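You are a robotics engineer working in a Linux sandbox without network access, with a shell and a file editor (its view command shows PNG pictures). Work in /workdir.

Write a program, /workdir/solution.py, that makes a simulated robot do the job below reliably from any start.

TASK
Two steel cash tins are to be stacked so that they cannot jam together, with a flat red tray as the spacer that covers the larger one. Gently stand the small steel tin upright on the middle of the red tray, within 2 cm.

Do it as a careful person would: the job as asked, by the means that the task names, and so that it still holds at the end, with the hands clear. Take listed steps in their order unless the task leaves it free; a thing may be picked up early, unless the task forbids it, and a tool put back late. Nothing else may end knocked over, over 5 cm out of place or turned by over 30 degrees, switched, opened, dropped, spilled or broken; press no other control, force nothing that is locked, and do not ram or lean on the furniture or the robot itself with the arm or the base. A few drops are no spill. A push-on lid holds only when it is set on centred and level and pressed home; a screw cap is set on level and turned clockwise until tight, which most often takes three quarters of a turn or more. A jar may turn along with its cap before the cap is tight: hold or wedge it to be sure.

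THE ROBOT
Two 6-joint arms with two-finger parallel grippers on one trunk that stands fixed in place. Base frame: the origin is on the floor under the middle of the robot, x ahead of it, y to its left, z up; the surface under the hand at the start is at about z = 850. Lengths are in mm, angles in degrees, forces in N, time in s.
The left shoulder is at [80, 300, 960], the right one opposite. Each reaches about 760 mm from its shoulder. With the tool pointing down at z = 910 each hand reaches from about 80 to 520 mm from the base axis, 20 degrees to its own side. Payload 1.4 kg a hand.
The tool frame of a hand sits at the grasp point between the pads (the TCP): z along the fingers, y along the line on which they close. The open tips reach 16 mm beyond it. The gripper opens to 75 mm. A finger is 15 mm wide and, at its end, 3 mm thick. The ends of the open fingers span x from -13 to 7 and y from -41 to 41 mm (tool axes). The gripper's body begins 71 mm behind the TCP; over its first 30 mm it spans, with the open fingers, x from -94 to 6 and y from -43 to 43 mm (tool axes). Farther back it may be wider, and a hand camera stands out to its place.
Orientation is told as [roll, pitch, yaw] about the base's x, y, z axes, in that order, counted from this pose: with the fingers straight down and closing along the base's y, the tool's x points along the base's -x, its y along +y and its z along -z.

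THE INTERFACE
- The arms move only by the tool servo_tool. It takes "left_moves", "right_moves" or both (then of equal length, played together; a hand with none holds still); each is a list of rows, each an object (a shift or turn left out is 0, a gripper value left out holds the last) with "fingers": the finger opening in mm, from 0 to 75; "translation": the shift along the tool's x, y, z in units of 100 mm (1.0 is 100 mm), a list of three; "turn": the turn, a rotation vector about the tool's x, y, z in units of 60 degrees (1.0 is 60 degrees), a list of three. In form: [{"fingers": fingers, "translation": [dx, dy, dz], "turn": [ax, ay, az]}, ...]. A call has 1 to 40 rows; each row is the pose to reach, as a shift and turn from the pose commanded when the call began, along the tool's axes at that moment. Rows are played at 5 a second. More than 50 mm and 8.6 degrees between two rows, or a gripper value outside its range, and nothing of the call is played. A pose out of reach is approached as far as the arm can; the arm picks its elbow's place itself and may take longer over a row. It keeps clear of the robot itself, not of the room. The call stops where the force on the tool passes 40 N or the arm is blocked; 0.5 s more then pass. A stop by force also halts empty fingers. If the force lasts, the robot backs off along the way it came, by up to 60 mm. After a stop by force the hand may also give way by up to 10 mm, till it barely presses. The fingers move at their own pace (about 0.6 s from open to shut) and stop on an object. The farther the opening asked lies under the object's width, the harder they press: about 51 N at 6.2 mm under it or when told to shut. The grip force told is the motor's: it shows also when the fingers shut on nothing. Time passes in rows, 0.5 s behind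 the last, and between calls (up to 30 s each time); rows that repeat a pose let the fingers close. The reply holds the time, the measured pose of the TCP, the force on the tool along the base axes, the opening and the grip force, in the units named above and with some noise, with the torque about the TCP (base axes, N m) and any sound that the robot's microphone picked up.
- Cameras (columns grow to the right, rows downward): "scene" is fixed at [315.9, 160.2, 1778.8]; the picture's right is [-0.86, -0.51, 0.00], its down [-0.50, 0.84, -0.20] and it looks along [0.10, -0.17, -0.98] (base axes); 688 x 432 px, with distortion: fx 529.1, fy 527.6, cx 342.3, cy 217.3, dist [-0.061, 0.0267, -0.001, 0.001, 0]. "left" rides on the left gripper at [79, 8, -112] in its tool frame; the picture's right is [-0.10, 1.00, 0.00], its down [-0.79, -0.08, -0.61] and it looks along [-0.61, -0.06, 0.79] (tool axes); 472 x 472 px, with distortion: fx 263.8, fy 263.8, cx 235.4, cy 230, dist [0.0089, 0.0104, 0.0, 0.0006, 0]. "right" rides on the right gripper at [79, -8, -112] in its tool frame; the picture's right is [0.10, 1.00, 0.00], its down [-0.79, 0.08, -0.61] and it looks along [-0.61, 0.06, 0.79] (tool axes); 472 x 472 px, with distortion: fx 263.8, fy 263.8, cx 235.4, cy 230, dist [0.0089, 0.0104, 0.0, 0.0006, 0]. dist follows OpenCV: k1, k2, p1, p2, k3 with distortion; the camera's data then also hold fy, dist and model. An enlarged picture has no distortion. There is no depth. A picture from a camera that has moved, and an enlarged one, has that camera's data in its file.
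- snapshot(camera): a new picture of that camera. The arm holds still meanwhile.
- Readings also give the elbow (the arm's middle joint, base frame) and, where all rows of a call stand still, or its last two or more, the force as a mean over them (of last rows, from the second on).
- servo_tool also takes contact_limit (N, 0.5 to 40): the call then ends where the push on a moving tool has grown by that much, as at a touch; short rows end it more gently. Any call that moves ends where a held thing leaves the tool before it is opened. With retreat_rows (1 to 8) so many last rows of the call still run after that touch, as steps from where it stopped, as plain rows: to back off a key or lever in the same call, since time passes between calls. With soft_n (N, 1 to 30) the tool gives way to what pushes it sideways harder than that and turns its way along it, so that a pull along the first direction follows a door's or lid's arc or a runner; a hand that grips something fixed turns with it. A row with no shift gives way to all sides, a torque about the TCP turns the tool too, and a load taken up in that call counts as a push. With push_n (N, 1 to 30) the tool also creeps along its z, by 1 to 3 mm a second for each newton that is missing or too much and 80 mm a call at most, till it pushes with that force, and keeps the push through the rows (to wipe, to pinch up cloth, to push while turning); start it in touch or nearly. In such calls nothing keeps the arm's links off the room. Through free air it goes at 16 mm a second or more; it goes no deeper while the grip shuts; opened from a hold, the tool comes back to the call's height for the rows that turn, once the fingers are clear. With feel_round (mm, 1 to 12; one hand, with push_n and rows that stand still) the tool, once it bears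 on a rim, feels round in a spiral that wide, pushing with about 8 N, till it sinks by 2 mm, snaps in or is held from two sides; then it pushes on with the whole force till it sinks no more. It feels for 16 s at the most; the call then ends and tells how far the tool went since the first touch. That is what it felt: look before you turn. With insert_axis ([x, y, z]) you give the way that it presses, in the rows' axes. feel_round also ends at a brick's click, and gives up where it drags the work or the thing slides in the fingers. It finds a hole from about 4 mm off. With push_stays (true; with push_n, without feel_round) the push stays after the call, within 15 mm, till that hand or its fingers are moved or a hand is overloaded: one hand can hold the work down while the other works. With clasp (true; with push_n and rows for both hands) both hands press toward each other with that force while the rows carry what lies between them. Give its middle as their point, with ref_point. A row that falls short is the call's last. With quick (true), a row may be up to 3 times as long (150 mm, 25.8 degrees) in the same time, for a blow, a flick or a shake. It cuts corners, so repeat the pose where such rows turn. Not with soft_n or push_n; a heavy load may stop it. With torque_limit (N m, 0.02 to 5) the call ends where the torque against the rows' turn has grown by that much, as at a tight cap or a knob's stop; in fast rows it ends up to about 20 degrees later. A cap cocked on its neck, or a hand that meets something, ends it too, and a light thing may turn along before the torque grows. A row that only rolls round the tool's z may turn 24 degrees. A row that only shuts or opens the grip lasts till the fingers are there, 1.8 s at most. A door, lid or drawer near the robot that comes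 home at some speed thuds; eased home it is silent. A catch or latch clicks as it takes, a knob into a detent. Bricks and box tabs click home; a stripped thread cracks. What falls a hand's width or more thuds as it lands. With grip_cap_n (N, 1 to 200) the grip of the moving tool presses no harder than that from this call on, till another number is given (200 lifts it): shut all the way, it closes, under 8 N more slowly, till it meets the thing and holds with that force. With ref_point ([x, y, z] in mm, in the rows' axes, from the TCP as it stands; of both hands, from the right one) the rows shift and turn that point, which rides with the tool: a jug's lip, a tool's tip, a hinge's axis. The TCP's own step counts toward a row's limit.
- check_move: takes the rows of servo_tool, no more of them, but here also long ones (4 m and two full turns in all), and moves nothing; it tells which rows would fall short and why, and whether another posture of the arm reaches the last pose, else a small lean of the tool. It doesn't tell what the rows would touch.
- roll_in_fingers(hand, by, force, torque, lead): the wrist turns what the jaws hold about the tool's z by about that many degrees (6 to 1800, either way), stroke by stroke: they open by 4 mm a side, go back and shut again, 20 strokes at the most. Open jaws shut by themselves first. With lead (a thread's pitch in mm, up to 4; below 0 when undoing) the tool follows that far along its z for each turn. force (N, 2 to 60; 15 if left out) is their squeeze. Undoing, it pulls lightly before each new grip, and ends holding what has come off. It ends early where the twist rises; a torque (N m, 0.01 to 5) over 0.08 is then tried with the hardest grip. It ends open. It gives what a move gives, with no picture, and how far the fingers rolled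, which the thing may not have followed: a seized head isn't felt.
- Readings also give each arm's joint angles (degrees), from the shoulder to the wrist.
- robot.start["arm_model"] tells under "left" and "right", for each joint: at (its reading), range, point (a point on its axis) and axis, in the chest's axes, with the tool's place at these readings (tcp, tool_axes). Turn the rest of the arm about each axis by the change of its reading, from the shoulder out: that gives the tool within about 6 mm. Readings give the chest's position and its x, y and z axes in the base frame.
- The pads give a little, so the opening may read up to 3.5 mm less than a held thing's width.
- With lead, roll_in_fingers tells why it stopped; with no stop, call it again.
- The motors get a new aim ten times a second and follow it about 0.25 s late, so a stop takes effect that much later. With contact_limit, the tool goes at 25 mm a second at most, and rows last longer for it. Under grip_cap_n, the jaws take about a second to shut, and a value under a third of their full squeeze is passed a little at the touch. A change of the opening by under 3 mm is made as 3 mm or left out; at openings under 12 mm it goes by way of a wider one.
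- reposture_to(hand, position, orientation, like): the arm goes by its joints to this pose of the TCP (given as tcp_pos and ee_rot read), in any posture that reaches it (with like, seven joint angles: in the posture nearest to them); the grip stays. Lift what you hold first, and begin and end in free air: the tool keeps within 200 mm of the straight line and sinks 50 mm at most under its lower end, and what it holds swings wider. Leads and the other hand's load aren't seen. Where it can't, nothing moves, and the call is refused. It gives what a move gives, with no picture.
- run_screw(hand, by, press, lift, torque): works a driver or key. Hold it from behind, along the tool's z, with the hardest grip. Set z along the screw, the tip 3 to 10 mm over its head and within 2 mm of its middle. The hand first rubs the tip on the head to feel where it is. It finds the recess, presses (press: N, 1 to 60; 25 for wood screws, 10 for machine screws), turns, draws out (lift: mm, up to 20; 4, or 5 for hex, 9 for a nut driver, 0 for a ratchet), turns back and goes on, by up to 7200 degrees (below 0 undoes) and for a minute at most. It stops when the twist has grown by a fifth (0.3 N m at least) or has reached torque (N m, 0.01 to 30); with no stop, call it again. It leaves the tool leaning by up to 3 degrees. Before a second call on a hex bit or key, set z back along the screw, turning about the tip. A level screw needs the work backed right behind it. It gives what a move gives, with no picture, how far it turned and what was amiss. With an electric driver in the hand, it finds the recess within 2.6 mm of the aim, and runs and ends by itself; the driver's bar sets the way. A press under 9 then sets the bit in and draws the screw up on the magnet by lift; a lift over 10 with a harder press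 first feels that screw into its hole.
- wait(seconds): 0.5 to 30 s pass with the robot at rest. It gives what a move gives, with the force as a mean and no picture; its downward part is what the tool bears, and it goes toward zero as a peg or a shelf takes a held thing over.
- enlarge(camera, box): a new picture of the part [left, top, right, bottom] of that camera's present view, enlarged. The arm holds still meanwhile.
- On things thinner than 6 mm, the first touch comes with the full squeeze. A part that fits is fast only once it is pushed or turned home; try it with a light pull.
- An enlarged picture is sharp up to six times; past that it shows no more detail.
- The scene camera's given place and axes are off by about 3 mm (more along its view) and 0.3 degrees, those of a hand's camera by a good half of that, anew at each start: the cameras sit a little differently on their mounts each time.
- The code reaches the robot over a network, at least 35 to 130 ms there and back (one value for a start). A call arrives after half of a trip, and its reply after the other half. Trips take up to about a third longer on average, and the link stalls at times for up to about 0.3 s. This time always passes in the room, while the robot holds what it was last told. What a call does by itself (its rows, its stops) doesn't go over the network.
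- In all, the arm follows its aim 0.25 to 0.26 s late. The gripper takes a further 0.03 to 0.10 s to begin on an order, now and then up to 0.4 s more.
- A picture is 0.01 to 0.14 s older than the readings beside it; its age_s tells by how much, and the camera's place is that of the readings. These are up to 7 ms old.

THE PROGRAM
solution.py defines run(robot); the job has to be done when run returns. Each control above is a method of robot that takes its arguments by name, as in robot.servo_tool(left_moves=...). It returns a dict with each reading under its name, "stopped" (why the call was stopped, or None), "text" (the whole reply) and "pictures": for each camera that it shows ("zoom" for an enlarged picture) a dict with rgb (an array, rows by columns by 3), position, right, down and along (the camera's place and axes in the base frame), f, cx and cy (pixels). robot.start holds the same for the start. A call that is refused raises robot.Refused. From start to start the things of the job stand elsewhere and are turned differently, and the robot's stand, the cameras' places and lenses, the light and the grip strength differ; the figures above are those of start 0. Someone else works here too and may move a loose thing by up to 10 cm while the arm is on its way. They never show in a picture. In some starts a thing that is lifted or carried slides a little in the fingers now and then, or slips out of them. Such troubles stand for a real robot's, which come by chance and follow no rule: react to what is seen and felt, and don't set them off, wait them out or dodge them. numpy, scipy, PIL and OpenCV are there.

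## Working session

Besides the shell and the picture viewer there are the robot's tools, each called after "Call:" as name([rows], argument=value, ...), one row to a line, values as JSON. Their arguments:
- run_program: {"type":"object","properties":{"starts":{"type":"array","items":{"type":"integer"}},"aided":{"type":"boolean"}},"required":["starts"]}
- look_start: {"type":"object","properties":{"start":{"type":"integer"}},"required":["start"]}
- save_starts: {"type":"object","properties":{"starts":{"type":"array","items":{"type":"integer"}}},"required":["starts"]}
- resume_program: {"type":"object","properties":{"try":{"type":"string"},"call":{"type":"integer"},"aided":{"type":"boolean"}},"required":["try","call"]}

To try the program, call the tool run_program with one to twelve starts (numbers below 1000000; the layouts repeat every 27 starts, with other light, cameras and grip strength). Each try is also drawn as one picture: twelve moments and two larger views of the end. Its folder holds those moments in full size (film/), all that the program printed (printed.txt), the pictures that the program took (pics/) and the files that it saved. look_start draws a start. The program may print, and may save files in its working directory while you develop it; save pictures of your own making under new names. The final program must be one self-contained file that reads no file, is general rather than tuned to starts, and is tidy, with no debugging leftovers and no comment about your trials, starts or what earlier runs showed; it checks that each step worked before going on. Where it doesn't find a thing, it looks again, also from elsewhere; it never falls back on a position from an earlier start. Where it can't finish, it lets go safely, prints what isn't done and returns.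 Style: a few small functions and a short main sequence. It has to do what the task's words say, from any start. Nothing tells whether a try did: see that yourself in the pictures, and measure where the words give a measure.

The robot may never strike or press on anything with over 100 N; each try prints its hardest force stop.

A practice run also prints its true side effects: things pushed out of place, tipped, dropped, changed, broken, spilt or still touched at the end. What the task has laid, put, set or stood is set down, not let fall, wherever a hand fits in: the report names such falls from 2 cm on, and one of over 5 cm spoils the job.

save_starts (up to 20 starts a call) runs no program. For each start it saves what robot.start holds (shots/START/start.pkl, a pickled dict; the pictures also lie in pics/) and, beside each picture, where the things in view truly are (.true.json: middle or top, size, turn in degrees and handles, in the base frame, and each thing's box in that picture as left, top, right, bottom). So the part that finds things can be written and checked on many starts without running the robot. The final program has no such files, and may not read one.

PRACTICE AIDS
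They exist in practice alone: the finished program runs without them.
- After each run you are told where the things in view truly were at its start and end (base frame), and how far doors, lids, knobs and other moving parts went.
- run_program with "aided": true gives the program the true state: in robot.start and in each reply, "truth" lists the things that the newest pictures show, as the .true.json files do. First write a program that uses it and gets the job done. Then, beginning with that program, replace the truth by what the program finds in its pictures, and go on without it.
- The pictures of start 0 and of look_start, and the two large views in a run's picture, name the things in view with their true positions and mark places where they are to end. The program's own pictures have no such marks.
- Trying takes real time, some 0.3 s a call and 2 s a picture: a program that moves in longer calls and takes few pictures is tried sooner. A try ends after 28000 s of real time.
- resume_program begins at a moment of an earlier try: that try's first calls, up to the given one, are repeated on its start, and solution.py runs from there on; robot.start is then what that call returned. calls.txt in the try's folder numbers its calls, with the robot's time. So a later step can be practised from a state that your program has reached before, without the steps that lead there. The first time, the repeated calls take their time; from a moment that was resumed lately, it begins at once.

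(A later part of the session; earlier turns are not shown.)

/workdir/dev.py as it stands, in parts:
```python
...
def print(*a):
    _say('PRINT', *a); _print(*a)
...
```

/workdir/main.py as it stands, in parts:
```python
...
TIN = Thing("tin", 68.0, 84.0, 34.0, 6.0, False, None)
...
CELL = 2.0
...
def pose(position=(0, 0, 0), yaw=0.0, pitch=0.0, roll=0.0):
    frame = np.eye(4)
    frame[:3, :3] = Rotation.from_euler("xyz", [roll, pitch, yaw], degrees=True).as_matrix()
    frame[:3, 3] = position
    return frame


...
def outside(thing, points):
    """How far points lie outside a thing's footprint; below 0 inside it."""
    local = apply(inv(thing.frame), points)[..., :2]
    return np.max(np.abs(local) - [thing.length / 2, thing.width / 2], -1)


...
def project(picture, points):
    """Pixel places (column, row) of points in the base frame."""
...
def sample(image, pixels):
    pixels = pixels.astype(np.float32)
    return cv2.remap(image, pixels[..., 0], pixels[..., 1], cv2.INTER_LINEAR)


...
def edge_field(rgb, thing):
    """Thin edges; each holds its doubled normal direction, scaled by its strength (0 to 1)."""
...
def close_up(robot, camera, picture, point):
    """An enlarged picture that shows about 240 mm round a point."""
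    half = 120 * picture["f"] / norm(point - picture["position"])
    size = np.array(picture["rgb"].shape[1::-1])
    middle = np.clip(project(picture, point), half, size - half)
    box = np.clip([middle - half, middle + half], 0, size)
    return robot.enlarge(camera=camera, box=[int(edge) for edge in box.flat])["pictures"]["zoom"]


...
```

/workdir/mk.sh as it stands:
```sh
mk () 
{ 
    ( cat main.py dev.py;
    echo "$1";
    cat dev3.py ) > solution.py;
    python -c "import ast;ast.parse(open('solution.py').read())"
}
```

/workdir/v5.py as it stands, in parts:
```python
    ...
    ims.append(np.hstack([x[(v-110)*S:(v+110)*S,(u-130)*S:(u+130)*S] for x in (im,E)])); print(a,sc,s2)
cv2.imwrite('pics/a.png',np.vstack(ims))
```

View /workdir/runs/022_start5/film.png

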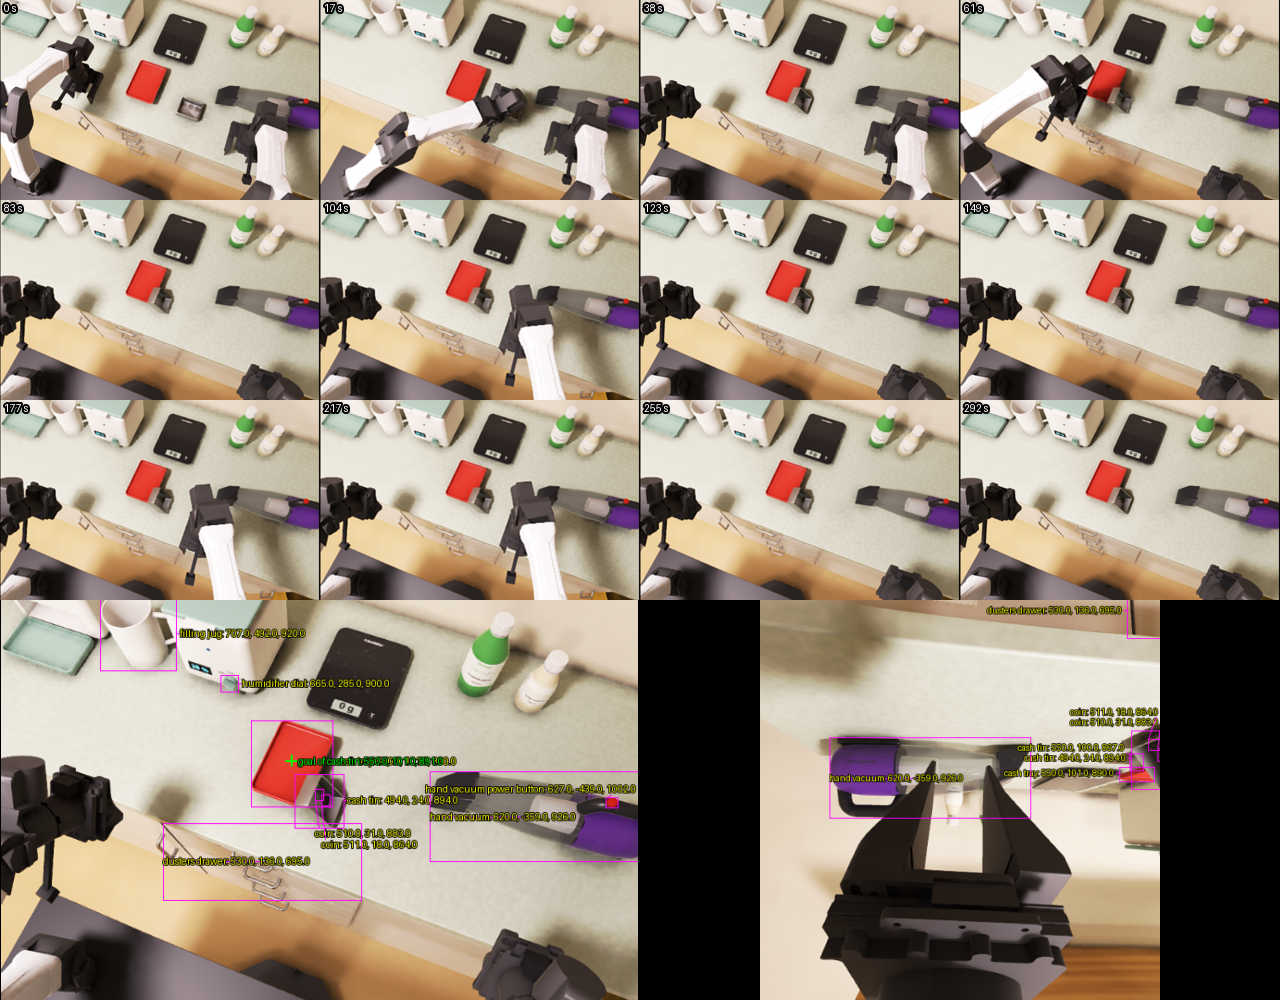

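```bash
cd /workdir && for s in 0 8 13 20 3 5; do echo == $s; grep -A14 'PRINT DROP' runs/022_start$s/log.txt | cut -c1-190 | grep -v 'go left' | head -14; done
```

```text
== 0
PRINT DROP 73.30000000000007 43.30565782897197
25 move<go<line_up<line_up<put_on_tra l n 18 d 192 r 1.9 [502.8, 129.4, 982.1] [1.8, -46.2, -1.8] F [ 2 -2 -1] w 0.0 t 35.5 e 94.8  
PRINT Setback: the tin is not in the fingers.
26 move<lift_off<park<clear l n 3 d 11 r 0.0 [503.0, 130.1, 988.3] [1.8, -46.1, -1.8] F [ 0 -1 -4] w 0.0 t 36.7 e 93.4  
27 move<lift_off<park<clear l n 2 d 5 r 0.1 [503.0, 129.6, 993.7] [1.7, -46.2, -1.7] F [ 0  0 -4] w 0.0 t 37.7 e 92.5  
28 fingers<park<clear l n 1 d 0 r 0.0 [502.8, 129.0, 994.1] [1.8, -46.1, -1.9] F [ 0  0 -2] w 32.1 t 38.6 e 92.3  
29 move<go<park<clear l n 11 d 279 r 1.4 [313.0, 330.5, 1006.5] [-0.2, -47.3, 0.2] F [3 0 3] w 32.1 t 41.5 e 133.7  
30 snapshot {'camera': 'scene'} 
31 enlarge {'camera': 'scene', 'box': [177, 157, 314, 294]} 
    fit tray 0.66 [545.3 100.9 883.3] [ 0.   0.1 -0.4] moved [ 1.3  0.9 -0.7]
32 enlarge {'camera': 'scene', 'box': [214, 153, 353, 292]} 
    fit tin 0.92 [493.9  59.5 887.7] [-0.  -0.   1.4] moved [ 3.9 -2.5 -0.3]
33 check every row is in reach
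== 8
PRINT DROP 80.39999999999998 42.59213542427751
20 move<go<line_up<line_up<put_on_tra r n 14 d 195 r 1.4 [518.3, 7.8, 969.5] [-6.8, -44.7, 5.1] F [-4 -5 -2] w 0.0 t 27.8 e 56.6   heard: thud
PRINT Setback: the tin is not in the fingers.
21 move<lift_off<park<clear r n 3 d 11 r 0.0 [519.0, 8.5, 980.1] [-6.8, -44.7, 5.0] F [-4 -4 -2] w 0.0 t 28.9 e 53.1  
22 fingers<park<clear r n 1 d 0 r 0.0 [519.3, 8.0, 980.4] [-6.9, -44.8, 5.0] F [-4 -4 -2] w 32.1 t 29.9 e 53.1  
23 move<go<park<clear r n 15 d 398 r 2.3 [310.1, -327.3, 1002.3] [-5.3, -43.6, 3.2] F [1 2 1] w 32.1 t 33.5 e 132.2  
24 snapshot {'camera': 'scene'} 
25 enlarge {'camera': 'scene', 'box': [248, 123, 385, 260]} 
    fit tray 0.76 [546.4  49.6 889.6] [0.1 0.5 0.1] moved [0.4 1.6 5.6]
26 enlarge {'camera': 'scene', 'box': [314, 166, 450, 302]} 
    fit tin 0.81 [484.2 -66.7 849.5] [-0.1 -0.2  0.1] moved [ 2.2  1.3 -0.5]
27 check every row is in reach
== 13
PRINT DROP 81.80000000000007 44.7450555927691
26 move<go<line_up<line_up<put_on_tra l n 18 d 191 r 1.7 [450.4, 232.4, 980.3] [-1.7, -47.9, -0.4] F [ 3 -2  2] w 0.0 t 34.7 e 119.1  
PRINT Setback: the tin is not in the fingers.
27 move<lift_off<park<clear l n 3 d 11 r 0.0 [448.4, 232.1, 985.5] [-1.6, -47.6, -0.6] F [ 0  0 -3] w 0.0 t 35.8 e 118.1  
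28 move<lift_off<park<clear l n 3 d 6 r 0.3 [450.5, 231.9, 993.3] [-1.7, -47.9, -0.5] F [ 0  0 -3] w 0.0 t 37.0 e 116.5  
29 fingers<park<clear l n 1 d 0 r 0.0 [450.5, 232.1, 993.6] [-1.7, -47.9, -0.4] F [ 2  0 -1] w 32.1 t 37.9 e 116.5  
30 move<go<park<clear l n 7 d 171 r 1.7 [312.4, 330.4, 1005.7] [-1.8, -48.9, 1.6] F [ 1 -1  2] w 32.1 t 39.9 e 135.3  
31 snapshot {'camera': 'scene'} 
32 enlarge {'camera': 'scene', 'box': [189, 110, 321, 242]} 
    fit tray 0.68 [498.3 202.5 888.1] [-0.1 -0.  -0.3] moved [0.3 0.5 4.1]
33 enlarge {'camera': 'scene', 'box': [196, 138, 332, 274]} 
    fit tin 0.81 [449.5 164.8 881.7] [-0.1  0.  -0.6] moved [ 3.5  0.8 -6.3]
34 check every row is in reach
== 20
PRINT DROP 82.40000000000009 43.86034655585841
20 move<go<line_up<line_up<put_on_tra l n 14 d 192 r 1.3 [460.3, 192.5, 969.8] [0.7, -43.5, 1.1] F [ 4 -2  2] w 0.0 t 29.0 e 110.3  
PRINT Setback: the tin is not in the fingers.
21 move<lift_off<park<clear l n 3 d 11 r 0.0 [459.4, 193.0, 975.7] [0.8, -43.3, 1.0] F [-1 -1 -2] w 0.0 t 30.2 e 109.1  
22 move<lift_off<park<clear l n 2 d 5 r 0.2 [460.6, 192.8, 980.7] [0.7, -43.5, 1.0] F [-1 -1 -2] w 0.0 t 31.1 e 108.0  
23 fingers<park<clear l n 1 d 0 r 0.0 [460.8, 192.7, 981.1] [0.6, -43.5, 1.1] F [-1  1 -2] w 31.9 t 32.1 e 108.0  
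24 move<go<park<clear l n 8 d 205 r 1.8 [316.1, 334.8, 1007.0] [-1.3, -44.9, 1.4] F [ 3 -1  1] w 31.9 t 34.3 e 131.0  
25 snapshot {'camera': 'scene'} 
26 enlarge {'camera': 'scene', 'box': [200, 119, 333, 253]} 
    fit tray 0.95 [504.6 155.5 883.1] [ 0.   0.1 -0.5] moved [ 2.6  1.5 -0.9]
27 enlarge {'camera': 'scene', 'box': [259, 177, 395, 313]} 
    fit tin 0.88 [433.5  29.2 849.2] [-0.  -0.1  0.5] moved [ 3.5  3.2 -0.8]
28 check every row is in reach
== 3
PRINT DROP 79.29999999999995 42.50576431497268
28 move<go<line_up<line_up<put_on_tra l n 13 d 192 r 2.8 [504.1, 145.5, 972.2] [8.4, -43.8, -5.6] F [ 3 -1  1] w 0.0 t 35.4 e 93.4   heard: thud
PRINT Setback: the tin is not in the fingers.
29 move<lift_off<park<clear l n 3 d 11 r 0.0 [503.7, 146.0, 976.8] [8.6, -43.5, -5.8] F [-1 -1 -3] w 0.0 t 36.5 e 92.3  
30 move<lift_off<park<clear l n 3 d 6 r 0.3 [504.0, 146.0, 985.7] [8.4, -43.8, -5.7] F [-4  1 -4] w 0.0 t 37.7 e 90.9  
31 fingers<park<clear l n 1 d 0 r 0.0 [504.1, 145.9, 985.9] [8.4, -43.9, -5.6] F [-1  0 -2] w 32.0 t 38.7 e 90.9  
32 move<go<park<clear l n 10 d 268 r 0.8 [315.2, 329.9, 1006.8] [8.1, -44.9, -5.4] F [ 2 -3  2] w 32.0 t 41.2 e 132.2  
33 snapshot {'camera': 'scene'} 
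34 enlarge {'camera': 'scene', 'box': [363, 142, 500, 280]} 
    fit tray 0.87 [545.7 103.3 882.5] [-0.2 -0.  -0. ] moved [ 1.7  3.3 -1.5]
35 enlarge {'camera': 'scene', 'box': [303, 213, 441, 351]} 
    fit tin 0.88 [471.  -35.6 845.5] [ 0.   0.1 -0.4] moved [-1.   2.4 -4.5]
36 enlarge {'camera': 'scene', 'box': [359, 294, 497, 432]} 
== 5
PRINT DROP 75.70000000000005 39.58282455813377
23 move<go<line_up<line_up<put_on_tra l n 17 d 188 r 0.7 [502.7, 122.1, 989.9] [-2.1, -47.3, 1.7] F [ 3 -2  1] w 0.0 t 32.2 e 94.9  
PRINT Setback: the tin is not in the fingers.
24 move<lift_off<park<clear l n 3 d 11 r 0.0 [499.7, 123.8, 996.2] [-1.9, -47.1, 1.5] F [ 0  0 -2] w 0.0 t 33.4 e 94.1  
25 move<lift_off<park<clear l n 2 d 6 r 0.2 [503.8, 122.4, 1008.2] [-2.6, -48.0, 2.0] F [-2  1 -2] w 0.0 t 34.4 e 92.0  
26 fingers<park<clear l n 1 d 0 r 0.0 [503.6, 121.9, 1008.3] [-2.6, -48.0, 2.0] F [-2  0  0] w 31.9 t 35.4 e 91.9  
27 move<go<park<clear l n 11 d 284 r 1.6 [314.7, 330.7, 1005.6] [-3.2, -46.8, 2.6] F [2 1 1] w 31.9 t 38.2 e 133.3  
28 snapshot {'camera': 'scene'} 
29 enlarge {'camera': 'scene', 'box': [246, 110, 382, 245]} 
    fit tray 0.76 [548.9  99.3 878.5] [-0.   0.1 -0.5] moved [ 4.9  1.3 -5.5]
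30 enlarge {'camera': 'scene', 'box': [277, 152, 412, 287]} 
    fit tin 0.28 [501.3  21.2 846.2] [ -0.    0.  -11.8] moved [-0.7 -2.8 -3.8]
31 enlarge {'camera': 'scene', 'box': [418, 146, 548, 276]} 
```

```bash
cd /workdir && . ./mk.sh && mk "MODE='relocate';SALT=0;YAW=35"
```

```text
(no output)
```

Call:
run_program(starts=[0,8,13,20,1,2])

```text
start 0: the program ran to its end; ended at 123 s after 92 calls; force stops 0; side effects: none; picture: runs/023_start0/film.png
truly, at the start (base frame, mm): cash tin middle [510.0, -90.0, 867.0], turned -90.0 degrees; cash tray middle [550.0, 100.0, 890.0], turned 0.0 degrees; coin middle [526.0, -116.0, 855.0], turned -118.0 degrees; coin middle [526.0, -90.0, 855.0], turned 8.0 degrees; hand vacuum middle [620.0, -359.0, 926.0], turned -85.0 degrees; cash tin middle [550.0, 100.0, 867.0], turned -90.0 degrees; coin middle [526.0, -64.0, 855.0], turned -136.0 degrees; humidifier dial middle [665.0, 285.0, 900.0], turned to 0.0 degrees (shut 0.0, open 120.0); dusters drawer middle [530.0, 136.0, 695.0], slid to 0.0 (shut 0.0, open 336.0); filling jug middle [707.0, 492.0, 920.0], turned 110.0 degrees; humidifier middle [770.0, 320.0, 945.0], turned -90.0 degrees; humidifier lid middle [763.0, 320.0, 1048.0], turned to -0.0 degrees (shut 0.0, open 100.0); bin bags drawer middle [530.0, 136.0, 515.0], slid to 0.0 (shut 0.0, open 336.0); kitchen scale tare button middle [714.0, -5.0, 869.0], slid to -0.0 (shut 0.0, open 2.0); cleaners cupboard door middle [406.0, -369.0, 448.0], turned to 0.0 degrees (shut 0.0, open 100.0)
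truly, at the end (base frame, mm): cash tin middle [554.0, 101.0, 905.0], turned -90.0 degrees; cash tray middle [550.0, 100.0, 890.0], turned 0.0 degrees; hand vacuum middle [620.0, -359.0, 926.0], turned -85.0 degrees; coin middle [570.0, 127.0, 893.0], turned -137.0 degrees; cash tin middle [550.0, 100.0, 867.0], turned -90.0 degrees; coin middle [570.0, 101.0, 893.0], turned 8.0 degrees; humidifier dial middle [665.0, 285.0, 900.0], turned to 0.0 degrees (shut 0.0, open 120.0); coin middle [570.0, 75.0, 893.0], turned -118.0 degrees; dusters drawer middle [530.0, 136.0, 695.0], slid to 0.0 (shut 0.0, open 336.0); filling jug middle [707.0, 492.0, 920.0], turned 110.0 degrees
truly, parts that move: humidifier dial turns from 0 (shut) to 120 (open) degrees: 0 at the start, 0 to 0 on the way, 0 at the end; dusters drawer slides from 0 (shut) to 336 (open) mm: 0 at the start, 0 to 0 on the way, 0 at the end; humidifier lid turns from 0 (shut) to 100 (open) degrees: -0 at the start, -0 to -0 on the way, -0 at the end; bin bags drawer slides from 0 (shut) to 336 (open) mm: 0 at the start, 0 to 0 on the way, 0 at the end; kitchen scale tare button slides from 0 (shut) to 2 (open) mm: -0 at the start, -0 to -0 on the way, -0 at the end; cleaners cupboard door turns from 0 (shut) to 100 (open) degrees: 0 at the start, 0 to 0 on the way, 0 at the end
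RELOCATE [-57.2 -71.1   0. ] -29.39744055506024
Done: the tin stands on the middle of the tray.

start 8: the program ran to its end; ended at 119 s after 93 calls; force stops 0; side effects: none; picture: runs/023_start8/film.png
truly, at the start (base frame, mm): cash tin middle [510.0, -140.0, 867.0], turned -90.0 degrees; cash tray middle [550.0, 50.0, 890.0], turned 0.0 degrees; coin middle [526.0, -166.0, 855.0], turned -118.0 degrees; coin middle [526.0, -140.0, 855.0], turned 8.0 degrees; coin middle [526.0, -114.0, 855.0], turned -136.0 degrees; hand vacuum middle [620.0, -409.0, 926.0], turned -85.0 degrees; humidifier dial middle [665.0, 235.0, 900.0], turned to 0.0 degrees (shut 0.0, open 120.0); cash tin middle [550.0, 50.0, 867.0], turned -90.0 degrees; dusters drawer middle [530.0, 86.0, 695.0], slid to 0.0 (shut 0.0, open 336.0); hand vacuum power button middle [627.0, -489.0, 1002.0], slid to -0.0 (shut 0.0, open 2.0); filling jug middle [707.0, 442.0, 920.0], turned 110.0 degrees; humidifier middle [770.0, 270.0, 945.0], turned -90.0 degrees; kitchen scale tare button middle [714.0, -55.0, 869.0], slid to -0.0 (shut 0.0, open 2.0); humidifier lid middle [763.0, 270.0, 1048.0], turned to -0.0 degrees (shut 0.0, open 100.0); bin bags drawer middle [530.0, 86.0, 515.0], slid to 0.0 (shut 0.0, open 336.0)
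truly, at the end (base frame, mm): cash tin middle [551.0, 50.0, 905.0], turned -91.0 degrees; cash tray middle [551.0, 51.0, 890.0], turned -1.0 degrees; hand vacuum middle [620.0, -409.0, 926.0], turned -85.0 degrees; hand vacuum power button middle [627.0, -489.0, 1002.0], slid to -0.0 (shut 0.0, open 2.0); coin middle [567.0, 75.0, 893.0], turned -137.0 degrees; humidifier dial middle [665.0, 235.0, 900.0], turned to 0.0 degrees (shut 0.0, open 120.0); cash tin middle [550.0, 50.0, 867.0], turned -90.0 degrees; coin middle [567.0, 50.0, 893.0], turned 8.0 degrees; coin middle [567.0, 24.0, 893.0], turned -119.0 degrees; filling jug middle [707.0, 442.0, 920.0], turned 110.0 degrees; dusters drawer middle [530.0, 86.0, 695.0], slid to 0.0 (shut 0.0, open 336.0)
truly, parts that move: humidifier dial turns from 0 (shut) to 120 (open) degrees: 0 at the start, 0 to 0 on the way, 0 at the end; dusters drawer slides from 0 (shut) to 336 (open) mm: 0 at the start, 0 to 0 on the way, 0 at the end; hand vacuum power button slides from 0 (shut) to 2 (open) mm: -0 at the start, -0 to -0 on the way, -0 at the end; kitchen scale tare button slides from 0 (shut) to 2 (open) mm: -0 at the start, -0 to -0 on the way, -0 at the end; humidifier lid turns from 0 (shut) to 100 (open) degrees: -0 at the start, -0 to -0 on the way, -0 at the end; bin bags drawer slides from 0 (shut) to 336 (open) mm: 0 at the start, 0 to 0 on the way, 0 at the end
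RELOCATE [-40.9  59.3   0. ] -7.530992234932518
Done: the tin stands on the middle of the tray.

start 13: the program ran to its end; ended at 105 s after 82 calls; force stops 0; side effects: none; picture: runs/023_start13/film.png
truly, at the start (base frame, mm): cash tin middle [460.0, 10.0, 867.0], turned -90.0 degrees; cash tray middle [500.0, 200.0, 890.0], turned 0.0 degrees; hand vacuum middle [570.0, -259.0, 926.0], turned -85.0 degrees; cash tin middle [500.0, 200.0, 867.0], turned -90.0 degrees; dusters drawer middle [480.0, 236.0, 695.0], slid to 0.0 (shut 0.0, open 336.0); coin middle [476.0, -16.0, 855.0], turned -118.0 degrees; coin middle [476.0, 36.0, 855.0], turned -136.0 degrees; humidifier dial middle [615.0, 385.0, 900.0], turned to 0.0 degrees (shut 0.0, open 120.0); coin middle [476.0, 10.0, 855.0], turned 8.0 degrees; kitchen scale tare button middle [664.0, 95.0, 869.0], slid to -0.0 (shut 0.0, open 2.0); bin bags drawer middle [480.0, 236.0, 515.0], slid to 0.0 (shut 0.0, open 336.0); humidifier middle [720.0, 420.0, 945.0], turned -90.0 degrees; cleaners cupboard door middle [356.0, -269.0, 448.0], turned to 0.0 degrees (shut 0.0, open 100.0); room shampoo bottle middle [830.0, -200.0, 924.0], turned -90.0 degrees
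truly, at the end (base frame, mm): cash tin middle [504.0, 199.0, 905.0], turned -91.0 degrees; cash tray middle [500.0, 200.0, 890.0], turned 0.0 degrees; hand vacuum middle [570.0, -259.0, 926.0], turned -85.0 degrees; coin middle [520.0, 224.0, 893.0], turned -137.0 degrees; cash tin middle [500.0, 200.0, 867.0], turned -90.0 degrees; coin middle [520.0, 198.0, 893.0], turned 7.0 degrees; coin middle [520.0, 172.0, 893.0], turned -119.0 degrees; humidifier dial middle [615.0, 385.0, 900.0], turned to 0.0 degrees (shut 0.0, open 120.0); dusters drawer middle [480.0, 236.0, 695.0], slid to 0.0 (shut 0.0, open 336.0); humidifier lid middle [713.0, 420.0, 1048.0], turned to -0.0 degrees (shut 0.0, open 100.0); humidifier middle [720.0, 420.0, 945.0], turned -90.0 degrees; kitchen scale tare button middle [664.0, 95.0, 869.0], slid to -0.0 (shut 0.0, open 2.0); cleaners cupboard door middle [356.0, -269.0, 448.0], turned to 0.0 degrees (shut 0.0, open 100.0); room shampoo bottle middle [830.0, -200.0, 924.0], turned -90.0 degrees; filling jug middle [657.0, 592.0, 920.0], turned 110.0 degrees
truly, parts that move: dusters drawer slides from 0 (shut) to 336 (open) mm: 0 at the start, 0 to 0 on the way, 0 at the end; humidifier dial turns from 0 (shut) to 120 (open) degrees: 0 at the start, 0 to 0 on the way, 0 at the end; kitchen scale tare button slides from 0 (shut) to 2 (open) mm: -0 at the start, -0 to -0 on the way, -0 at the end; bin bags drawer slides from 0 (shut) to 336 (open) mm: 0 at the start, 0 to 0 on the way, 0 at the end; cleaners cupboard door turns from 0 (shut) to 100 (open) degrees: 0 at the start, 0 to 0 on the way, 0 at the end; humidifier lid turns from 0 (shut) to 100 (open) degrees: -0 at the start, -0 to -0 on the way, -0 at the end
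RELOCATE [-1.1 61.7  0. ] 21.022377548684524
Done: the tin stands on the middle of the tray.

start 20: the program ran to its end; ended at 108 s after 82 calls; force stops 0; side effects: none; picture: runs/023_start20/film.png
truly, at the start (base frame, mm): cash tin middle [460.0, -40.0, 867.0], turned -90.0 degrees; cash tray middle [500.0, 150.0, 890.0], turned 0.0 degrees; hand vacuum middle [570.0, -309.0, 926.0], turned -85.0 degrees; cash tin middle [500.0, 150.0, 867.0], turned -90.0 degrees; humidifier dial middle [615.0, 335.0, 900.0], turned to 0.0 degrees (shut 0.0, open 120.0); hand vacuum power button middle [577.0, -389.0, 1002.0], slid to -0.0 (shut 0.0, open 2.0); dusters drawer middle [480.0, 186.0, 695.0], slid to 0.0 (shut 0.0, open 336.0); coin middle [476.0, -66.0, 855.0], turned -118.0 degrees; coin middle [476.0, -40.0, 855.0], turned 8.0 degrees; coin middle [476.0, -14.0, 855.0], turned -136.0 degrees; humidifier middle [720.0, 370.0, 945.0], turned -90.0 degrees; filling jug middle [657.0, 542.0, 920.0], turned 110.0 degrees; humidifier lid middle [713.0, 370.0, 1048.0], turned to -0.0 degrees (shut 0.0, open 100.0); kitchen scale tare button middle [664.0, 45.0, 869.0], slid to -0.0 (shut 0.0, open 2.0); bin bags drawer middle [480.0, 186.0, 515.0], slid to 0.0 (shut 0.0, open 336.0); kitchen scale middle [750.0, 100.0, 859.0], turned -90.0 degrees
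truly, at the end (base frame, mm): cash tin middle [503.0, 150.0, 905.0], turned -90.0 degrees; cash tray middle [500.0, 150.0, 890.0], turned 0.0 degrees; hand vacuum power button middle [577.0, -389.0, 1002.0], slid to -0.0 (shut 0.0, open 2.0); hand vacuum middle [570.0, -309.0, 926.0], turned -85.0 degrees; coin middle [519.0, 176.0, 893.0], turned -136.0 degrees; coin middle [519.0, 151.0, 893.0], turned 8.0 degrees; cash tin middle [500.0, 150.0, 867.0], turned -90.0 degrees; coin middle [519.0, 125.0, 893.0], turned -119.0 degrees; humidifier dial middle [615.0, 335.0, 900.0], turned to 0.0 degrees (shut 0.0, open 120.0); dusters drawer middle [480.0, 186.0, 695.0], slid to 0.0 (shut 0.0, open 336.0); humidifier lid middle [713.0, 370.0, 1048.0], turned to -0.0 degrees (shut 0.0, open 100.0); filling jug middle [657.0, 542.0, 920.0], turned 110.0 degrees; humidifier middle [720.0, 370.0, 945.0], turned -90.0 degrees
truly, parts that move: humidifier dial turns from 0 (shut) to 120 (open) degrees: 0 at the start, 0 to 0 on the way, 0 at the end; hand vacuum power button slides from 0 (shut) to 2 (open) mm: -0 at the start, -0 to -0 on the way, -0 at the end; dusters drawer slides from 0 (shut) to 336 (open) mm: 0 at the start, 0 to 0 on the way, 0 at the end; humidifier lid turns from 0 (shut) to 100 (open) degrees: -0 at the start, -0 to -0 on the way, -0 at the end; kitchen scale tare button slides from 0 (shut) to 2 (open) mm: -0 at the start, -0 to -0 on the way, -0 at the end; bin bags drawer slides from 0 (shut) to 336 (open) mm: 0 at the start, 0 to 0 on the way, 0 at the end
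RELOCATE [-73.6 -53.4   0. ] -15.157678782804256
Done: the tin stands on the middle of the tray.

start 1: the program ran to its end; ended at 109 s after 84 calls; force stops 0; side effects: none; picture: runs/023_start1/film.png
truly, at the start (base frame, mm): cash tin middle [510.0, 10.0, 867.0], turned -90.0 degrees; cash tray middle [550.0, 200.0, 890.0], turned 0.0 degrees; cash tin middle [550.0, 200.0, 867.0], turned -90.0 degrees; hand vacuum middle [620.0, -259.0, 926.0], turned -85.0 degrees; dusters drawer middle [530.0, 236.0, 695.0], slid to 0.0 (shut 0.0, open 336.0); humidifier dial middle [665.0, 385.0, 900.0], turned to 0.0 degrees (shut 0.0, open 120.0); coin middle [526.0, 36.0, 855.0], turned -136.0 degrees; coin middle [526.0, -16.0, 855.0], turned -118.0 degrees; coin middle [526.0, 10.0, 855.0], turned 8.0 degrees; kitchen scale tare button middle [714.0, 95.0, 869.0], slid to -0.0 (shut 0.0, open 2.0); humidifier middle [770.0, 420.0, 945.0], turned -90.0 degrees; bin bags drawer middle [530.0, 236.0, 515.0], slid to 0.0 (shut 0.0, open 336.0); humidifier lid middle [763.0, 420.0, 1048.0], turned to -0.0 degrees (shut 0.0, open 100.0); kitchen scale middle [800.0, 150.0, 859.0], turned -90.0 degrees; filling jug middle [707.0, 592.0, 920.0], turned 110.0 degrees; cleaners cupboard door middle [406.0, -269.0, 448.0], turned to 0.0 degrees (shut 0.0, open 100.0)
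truly, at the end (base frame, mm): cash tin middle [553.0, 200.0, 905.0], turned -90.0 degrees; cash tray middle [550.0, 200.0, 890.0], turned 0.0 degrees; hand vacuum middle [620.0, -259.0, 926.0], turned -85.0 degrees; coin middle [569.0, 224.0, 893.0], turned -137.0 degrees; coin middle [568.0, 199.0, 893.0], turned 6.0 degrees; coin middle [568.0, 174.0, 893.0], turned -120.0 degrees; humidifier dial middle [665.0, 385.0, 900.0], turned to 0.0 degrees (shut 0.0, open 120.0); dusters drawer middle [530.0, 236.0, 695.0], slid to 0.0 (shut 0.0, open 336.0); cleaners cupboard door middle [406.0, -269.0, 448.0], turned to 0.0 degrees (shut 0.0, open 100.0)
truly, parts that move: dusters drawer slides from 0 (shut) to 336 (open) mm: 0 at the start, 0 to 0 on the way, 0 at the end; humidifier dial turns from 0 (shut) to 120 (open) degrees: 0 at the start, 0 to 0 on the way, 0 at the end; kitchen scale tare button slides from 0 (shut) to 2 (open) mm: -0 at the start, -0 to -0 on the way, -0 at the end; bin bags drawer slides from 0 (shut) to 336 (open) mm: 0 at the start, 0 to 0 on the way, 0 at the end; humidifier lid turns from 0 (shut) to 100 (open) degrees: -0 at the start, -0 to -0 on the way, -0 at the end; cleaners cupboard door turns from 0 (shut) to 100 (open) degrees: 0 at the start, 0 to 0 on the way, 0 at the end; hand vacuum power button slides from 0 (shut) to 2 (open) mm: -0 at the start, -0 to -0 on the way, -0 at the end
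RELOCATE [-85.   21.9   0. ] -9.337064740513783
Done: the tin stands on the middle of the tray.

start 2: the program ran to its end; ended at 376 s after 300 calls; force stops 0; side effects: none; picture: runs/023_start2/film.png
truly, at the start (base frame, mm): cash tin middle [510.0, -90.0, 867.0], turned -90.0 degrees; cash tray middle [550.0, 100.0, 890.0], turned 0.0 degrees; coin middle [526.0, -116.0, 855.0], turned -118.0 degrees; coin middle [526.0, -90.0, 855.0], turned 8.0 degrees; hand vacuum middle [620.0, -359.0, 926.0], turned -85.0 degrees; cash tin middle [550.0, 100.0, 867.0], turned -90.0 degrees; coin middle [526.0, -64.0, 855.0], turned -136.0 degrees; humidifier dial middle [665.0, 285.0, 900.0], turned to 0.0 degrees (shut 0.0, open 120.0); dusters drawer middle [530.0, 136.0, 695.0], slid to 0.0 (shut 0.0, open 336.0); hand vacuum power button middle [627.0, -439.0, 1002.0], slid to -0.0 (shut 0.0, open 2.0); filling jug middle [707.0, 492.0, 920.0], turned 110.0 degrees; humidifier middle [770.0, 320.0, 945.0], turned -90.0 degrees; humidifier lid middle [763.0, 320.0, 1048.0], turned to -0.0 degrees (shut 0.0, open 100.0); kitchen scale tare button middle [714.0, -5.0, 869.0], slid to -0.0 (shut 0.0, open 2.0); bin bags drawer middle [530.0, 136.0, 515.0], slid to 0.0 (shut 0.0, open 336.0); cleaners cupboard door middle [406.0, -369.0, 448.0], turned to 0.0 degrees (shut 0.0, open 100.0)
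truly, at the end (base frame, mm): cash tin middle [603.0, -8.0, 867.0], turned -88.0 degrees; cash tray middle [550.0, 100.0, 890.0], turned 0.0 degrees; cash tin middle [550.0, 100.0, 867.0], turned -90.0 degrees; humidifier dial middle [665.0, 285.0, 900.0], turned to 0.0 degrees (shut 0.0, open 120.0); dusters drawer middle [530.0, 136.0, 695.0], slid to 0.0 (shut 0.0, open 336.0); hand vacuum power button middle [627.0, -439.0, 1002.0], slid to -0.0 (shut 0.0, open 2.0); hand vacuum middle [620.0, -359.0, 926.0], turned -85.0 degrees; coin middle [597.0, 19.0, 856.0], turned -109.0 degrees; coin middle [607.0, 8.0, 855.0], turned 35.0 degrees; filling jug middle [707.0, 492.0, 920.0], turned 110.0 degrees; humidifier middle [770.0, 320.0, 945.0], turned -90.0 degrees; humidifier lid middle [763.0, 320.0, 1048.0], turned to -0.0 degrees (shut 0.0, open 100.0); coin middle [615.0, -30.0, 855.0], turned -113.0 degrees; bin bags drawer middle [530.0, 136.0, 515.0], slid to 0.0 (shut 0.0, open 336.0); kitchen scale tare button middle [714.0, -5.0, 869.0], slid to -0.0 (shut 0.0, open 2.0)
truly, parts that move: humidifier dial turns from 0 (shut) to 120 (open) degrees: 0 at the start, 0 to 0 on the way, 0 at the end; dusters drawer slides from 0 (shut) to 336 (open) mm: 0 at the start, 0 to 0 on the way, 0 at the end; hand vacuum power button slides from 0 (shut) to 2 (open) mm: -0 at the start, -0 to -0 on the way, -0 at the end; humidifier lid turns from 0 (shut) to 100 (open) degrees: -0 at the start, -0 to -0 on the way, -0 at the end; kitchen scale tare button slides from 0 (shut) to 2 (open) mm: -0 at the start, -0 to -0 on the way, -0 at the end; bin bags drawer slides from 0 (shut) to 336 (open) mm: 0 at the start, 0 to 0 on the way, 0 at the end; cleaners cupboard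 door turns from 0 (shut) to 100 (open) degrees: 0 at the start, 0 to 0 on the way, 0 at the end
RELOCATE [59.8 69.3  0. ] 24.661055285111168
Not done: the tin does not stand on the middle of the tray.
```

```bash
cd /workdir && grep -n -E 'check|PRINT|fit tin 0.[6-9].*\[ *-?0\.[0-9]? +-?0' runs/023_start2/log.txt | cut -c1-220 | head -50; echo; grep -n -E 'check|PRINT' runs/023_start8/log.txt | cut -c1-200
```

```text
5:    fit tin 0.85 [511.7 -94.1 841.5] [-0.   0.   0.3] moved [-0.3 -0.1 -8.5]
6:4 check every row is in reach
7:PRINT RELOCATE [59.8 69.3  0. ] 24.661055285111168
41:    fit tin 0.76 [517.9 -97.  836.9] [-0.7  4.3 -2.8] moved [-0.8  0.3 -0.1]
72:    fit tin 0.90 [572.9 -22.7 850.1] [-0.   0.1 27.4] moved [-1.1  1.3  0.1]
73:50 check right hand would fall short: row 3, 4 (row 3: the arm can't take that pose from this posture; short by 36.0 mm and 5.0 degrees; no clear posture reach
74:51 check left hand would fall short: row 1, 2, 3 (row 1: the arm can't take that pose from this posture; short by 116.0 mm and 14.0 degrees; another posture of
75:52 check every row is in reach
134:    fit tin 0.82 [574.7 -19.  849.3] [-0.  -0.   2.5] moved [ 0.7  1.  -0.7]
135:96 check right hand would fall short: row 3, 4 (row 3: the arm can't take that pose from this posture; short by 57.0 mm and 1.0 degrees; no clear posture reach
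136:97 check left hand would fall short: row 1, 2 (row 1: the arm can't take that pose from this posture; short by 5.0 mm and 0.0 degrees; another posture of the a
137:98 check every row is in reach
159:    fit tin 0.81 [581.6 -25.8 837.5] [-0.8  3.6 -0.1] moved [ 0.  -0.7  0.1]
197:    fit tin 0.84 [577.  -19.7 849.2] [-0. -0.  4.] moved [-3.   0.3 -0.8]
198:141 check right hand would fall short: row 3, 4 (row 3: the arm can't take that pose from this posture; short by 45.0 mm and 1.0 degrees; no clear posture reach
199:142 check left hand would fall short: row 1, 2 (row 1: the arm can't take that pose from this posture; short by 16.0 mm and 2.0 degrees; another posture of the 
200:143 check every row is in reach
219:    fit tin 0.75 [587.8 -24.7 838. ] [-0.8  4.2  0.2] moved [0.6 0.9 0.2]
226:    fit tin 0.74 [587.1 -24.9 837.7] [-0.7  4.5  0.4] moved [-0.4 -0.1 -0.4]
269:    fit tin 0.80 [586.8 -16.4 849.9] [-0.1 -0.   2.6] moved [ 0.8 -2.4 -0.1]
270:197 check right hand would fall short: row 3, 4 (row 3: the arm can't take that pose from this posture; short by 50.0 mm and 1.0 degrees; no clear posture reach
271:198 check left hand would fall short: row 1, 2 (row 1: the arm can't take that pose from this posture; short by 16.0 mm and 2.0 degrees; another posture of the 
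272:199 check every row is in reach
299:    fit tin 0.74 [596.9 -20.7 838.2] [-0.9  4.4 -0.8] moved [-0.9  0.8 -0. ]
329:    fit tin 0.82 [592.1 -14.  851.4] [-0.1 -0.   3.3] moved [0.1 0.  1.4]
330:241 check right hand would fall short: row 3, 4 (row 3: the arm can't take that pose from this posture; short by 51.0 mm and 1.0 degrees; no clear posture reach
331:242 check left hand would fall short: row 1, 2 (row 1: the arm can't take that pose from this posture; short by 22.0 mm and 2.0 degrees; another posture of the 
332:243 check every row is in reach
351:    fit tin 0.75 [603.7 -19.2 838.2] [-0.6  4.4 -0.2] moved [ 0.4  0.9 -0. ]
358:    fit tin 0.74 [603.3 -18.9 838.4] [-0.7  4.5  0.1] moved [-0.3  0.3 -0.1]
402:    fit tin 0.77 [599.8  -9.9 853.7] [-0.1 -0.   2.4] moved [-0.2  0.1  3.7]
407:    fit tin 0.77 [599.9 -10.  853.4] [-0.1  0.   2.4] moved [-2.1  0.   3.4]
408:PRINT Not done: the tin does not stand on the middle of the tray.

6:4 check every row is in reach
7:PRINT RELOCATE [-40.9  59.3   0. ] -7.530992234932518
63:44 check every row is in reach
140:PRINT Done: the tin stands on the middle of the tray.
```

View /workdir/runs/023_start2/film.png

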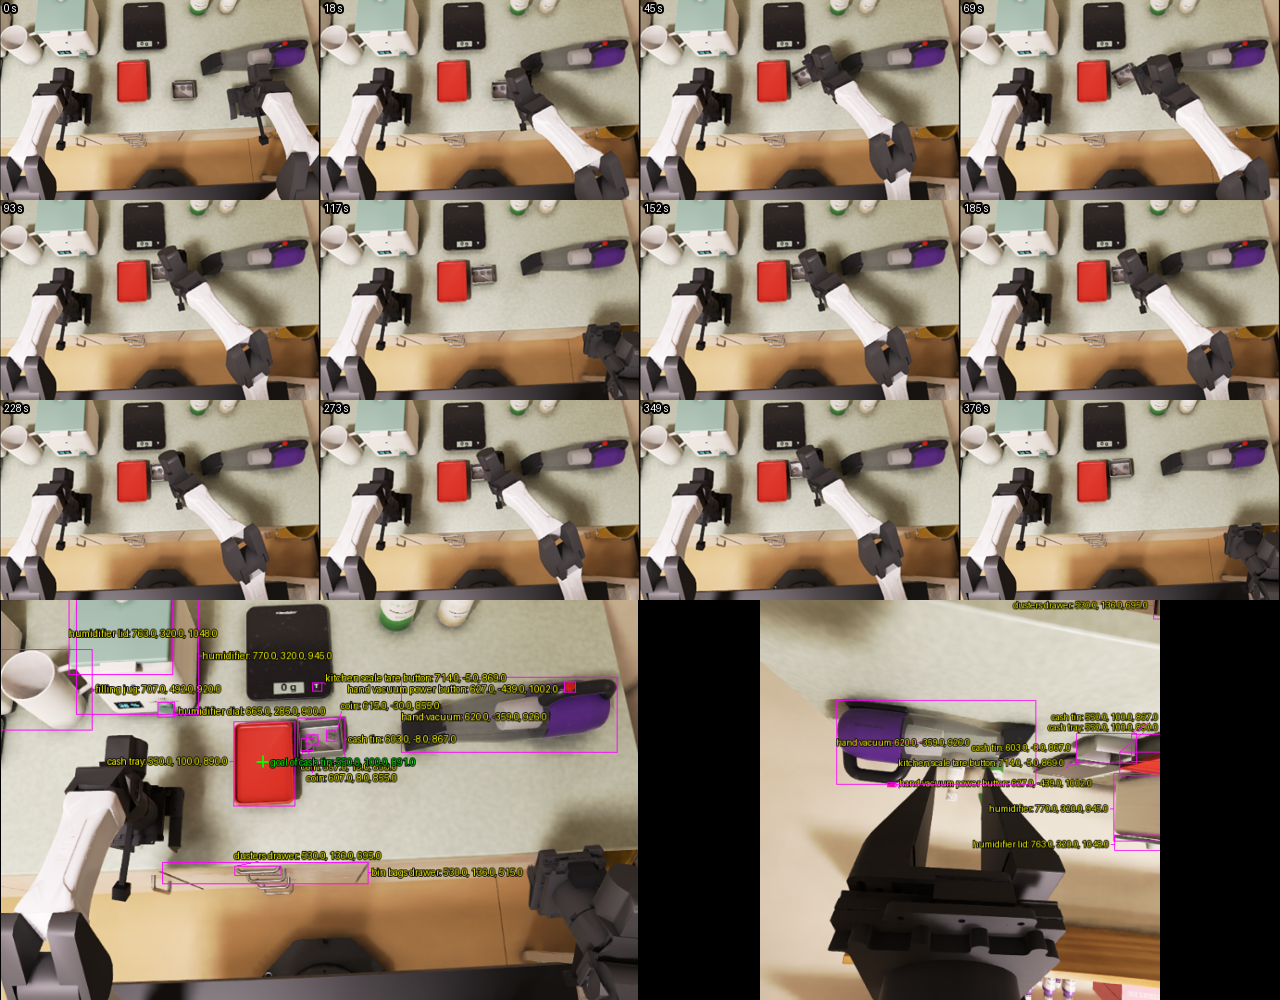

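```bash
cd /workdir && cp main.py main_019.py && cat t_scene.py | head -40 && ls shots | wc -l && python - <<'EOF'
import json,glob
f=sorted(glob.glob('shots/0/pics/*scene*.true.json'))[0]; d=json.load(open(f)); print(str(d)[:700])
EOF
```

```text
import os; os.environ['OMP_NUM_THREADS']='1'; os.environ['OPENBLAS_NUM_THREADS']='1'
import pickle,sys,glob,time,numpy as np,cv2
from multiprocessing import Pool
import main as M
np.set_printoptions(precision=1,suppress=True,linewidth=200)
def job(d):
    cv2.setNumThreads(1)
    L=pickle.load(open(d+'/log.pkl','rb')); out=[]
    for k,(p,th,sig,piv,hid,fr,sc,n) in enumerate(L):
        if sig[3]>0.3: continue
        th=(M.TIN if th[0]=="tin" else M.TRAY)._replace(length=th[1],width=th[2],frame=th[-1])
        f2,s2=M.fit(p,th,M.LEVEL,piv,hid)
        ray=f2[:3,3]-p['position']; q=f2[:3,3]+ray/ray[2]*(th.frame-f2)[2,3]
        out.append('%s%.2f'%(th.name[:2],s2)+(' (%.0f %.0f dz%.0f)'%(q[0],q[1],f2[2,3]-q[2]) if s2>.52 else ''))
    return d[5:]+' '+' '.join(out)
if __name__=='__main__':
    ds=[d for a in sys.argv[1:] for d in sorted(glob.glob(f'runs/{a}*'))]
    print(*Pool(2).map(job,ds),sep='\n')
27
{'time_s': 0.0, 'things': [{'name': 'cash tin', 'centre': [510.0, -90.0, 867.0], 'size': [84.0, 68.0, 34.0], 'yaw': -90.0, 'tilt': 0, 'foot_top_z': [850.0, 884.0], 'box': [295, 121, 349, 181]}, {'name': 'cash tray', 'centre': [550.0, 100.0, 890.0], 'size': [160.0, 110.0, 12.0], 'yaw': 0.0, 'tilt': 0, 'foot_top_z': [884.0, 896.0], 'box': [191, 178, 298, 274]}, {'name': 'coin', 'centre': [526.0, -116.0, 855.0], 'size': [23.0, 23.0, 2.0], 'yaw': -118.0, 'tilt': 0, 'foot_top_z': [854.0, 856.0], 'box': [317, 132, 329, 144]}, {'name': 'coin', 'centre': [526.0, -90.0, 855.0], 'size': [23.0, 23.0, 2.0], 'yaw': 8.0, 'tilt': 0, 'foot_top_z':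 [854.0, 856.0], 'box': [309, 144, 322, 155]}, {'name': 'hand
```

```bash
cd /workdir && cat > t_bare.py <<'EOF'
import pickle,json,glob,numpy as np,cv2
from main import *
np.set_printoptions(precision=0,suppress=True,linewidth=200)
tiles=[]
for s in range(27):
    st=pickle.load(open(f'shots/{s}/start.pkl','rb')); p=st['pictures']['scene']
    T=json.load(open(sorted(glob.glob(f'shots/{s}/pics/*scene*.true.json'))[0]))['things']
    tin=[t for t in T if t['name']=='cash tin' and t['size'][0]<90][0]; tray=[t for t in T if t['name']=='cash tray'][0]
    tin=TIN._replace(frame=pose(tin['centre'][:2]+[850])); tc=np.array(tray['centre'][:2]+[850])
    edges=norm(edge_field(p['rgb'],TIN),axis=-1)
    patch=np.dstack(np.meshgrid(np.arange(-50,50,CELL),np.arange(-60,60,CELL),0))
    out=[]
    for off in [(-30,-150),(-70,-150),(0,-170),(-30,-180),(-140,-150),(150,0),(70,-300),(110,220)]:
        pts=patch+tc+[*off,0]
        c=sample(edges,project(p,pts))[outside(tin,pts)>20]
        out.append(1000*c.mean())
    print(s,np.array(out))
    x,y=np.meshgrid(np.arange(-200,200,2.),np.arange(-350,200,2.))
    pts=np.dstack([x,y,0*x])+tc
    a=sample(p['rgb'],project(p,pts)); e=sample(edges,project(p,pts))
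    a=a.copy(); a[...,2]=np.maximum(a[...,2]*(1-e),255*e); a[...,:2]=a[...,:2]*(1-e[...,None])
    tiles.append(a.transpose(1,0,2)[::-1,::-1])
im=np.vstack([np.hstack(tiles[i:i+5]) for i in range(0,20,5)])
cv2.imwrite('pics/a.png',im[...,::-1])
EOF
python t_bare.py
```

```text
0 [  4.   6.   5.  11.  14. 123. 111. 128.]
1 [  6.   6.   9.  26.  22. 152. 121.  93.]
2 [  6.   8.  12.  14.  25. 136. 134. 146.]
3 [ 1.  0.  1.  3. 18. 89. 85. 82.]
4 [  7.   4.  11.  37.  20. 128.  97. 133.]
5 [  2.   1.   5.  12.  20. 108.  96. 133.]
6 [ 13.   1.  23.  72.  38. 132. 102.  91.]
7 [ 2.  1.  6. 11. 24. 99. 75.  0.]
8 [  2.   3.   5.   5.  20. 118.  99. 124.]
9 [  2.   1.   3.   6.  15.  99.  65. 103.]
10 [ 10.   7.  20.  27.  26. 173. 136. 139.]
11 [  7.   6.  18.  10.  25. 149. 111. 100.]
12 [ 11.  10.   9.  27.  26. 135. 122.  95.]
13 [ 22.  18.  31.  47.  32. 172. 149. 106.]
14 [  1.   1.   3.  11.   8. 118.  99. 157.]
15 [  9.   7.  13.  16.  24. 146. 131. 163.]
16 [  8.   9.  10.  18.  17. 133. 139. 131.]
17 [  1.   1.   2.   1.  23. 131. 116. 150.]
18 [  6.   1.  14.  47.  19. 115.  96. 140.]
19 [ 10.   8.  16.  35.  23. 137. 113. 130.]
20 [  8.   1.  14.  31.  27. 159. 102. 140.]
21 [  6.   5.   8.  14.  25. 137. 120. 119.]
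22 [  4.   3.   9.  16.  23. 141. 103. 128.]
23 [  1.   1.   4.   2.  20. 110. 108. 130.]
24 [  5.   3.  13.  11.  29. 142. 110. 146.]
25 [ 0.  0.  2.  1. 24. 73. 87.  0.]
26 [  3.   2.   3.  10.  22.  94.  81. 147.]
```

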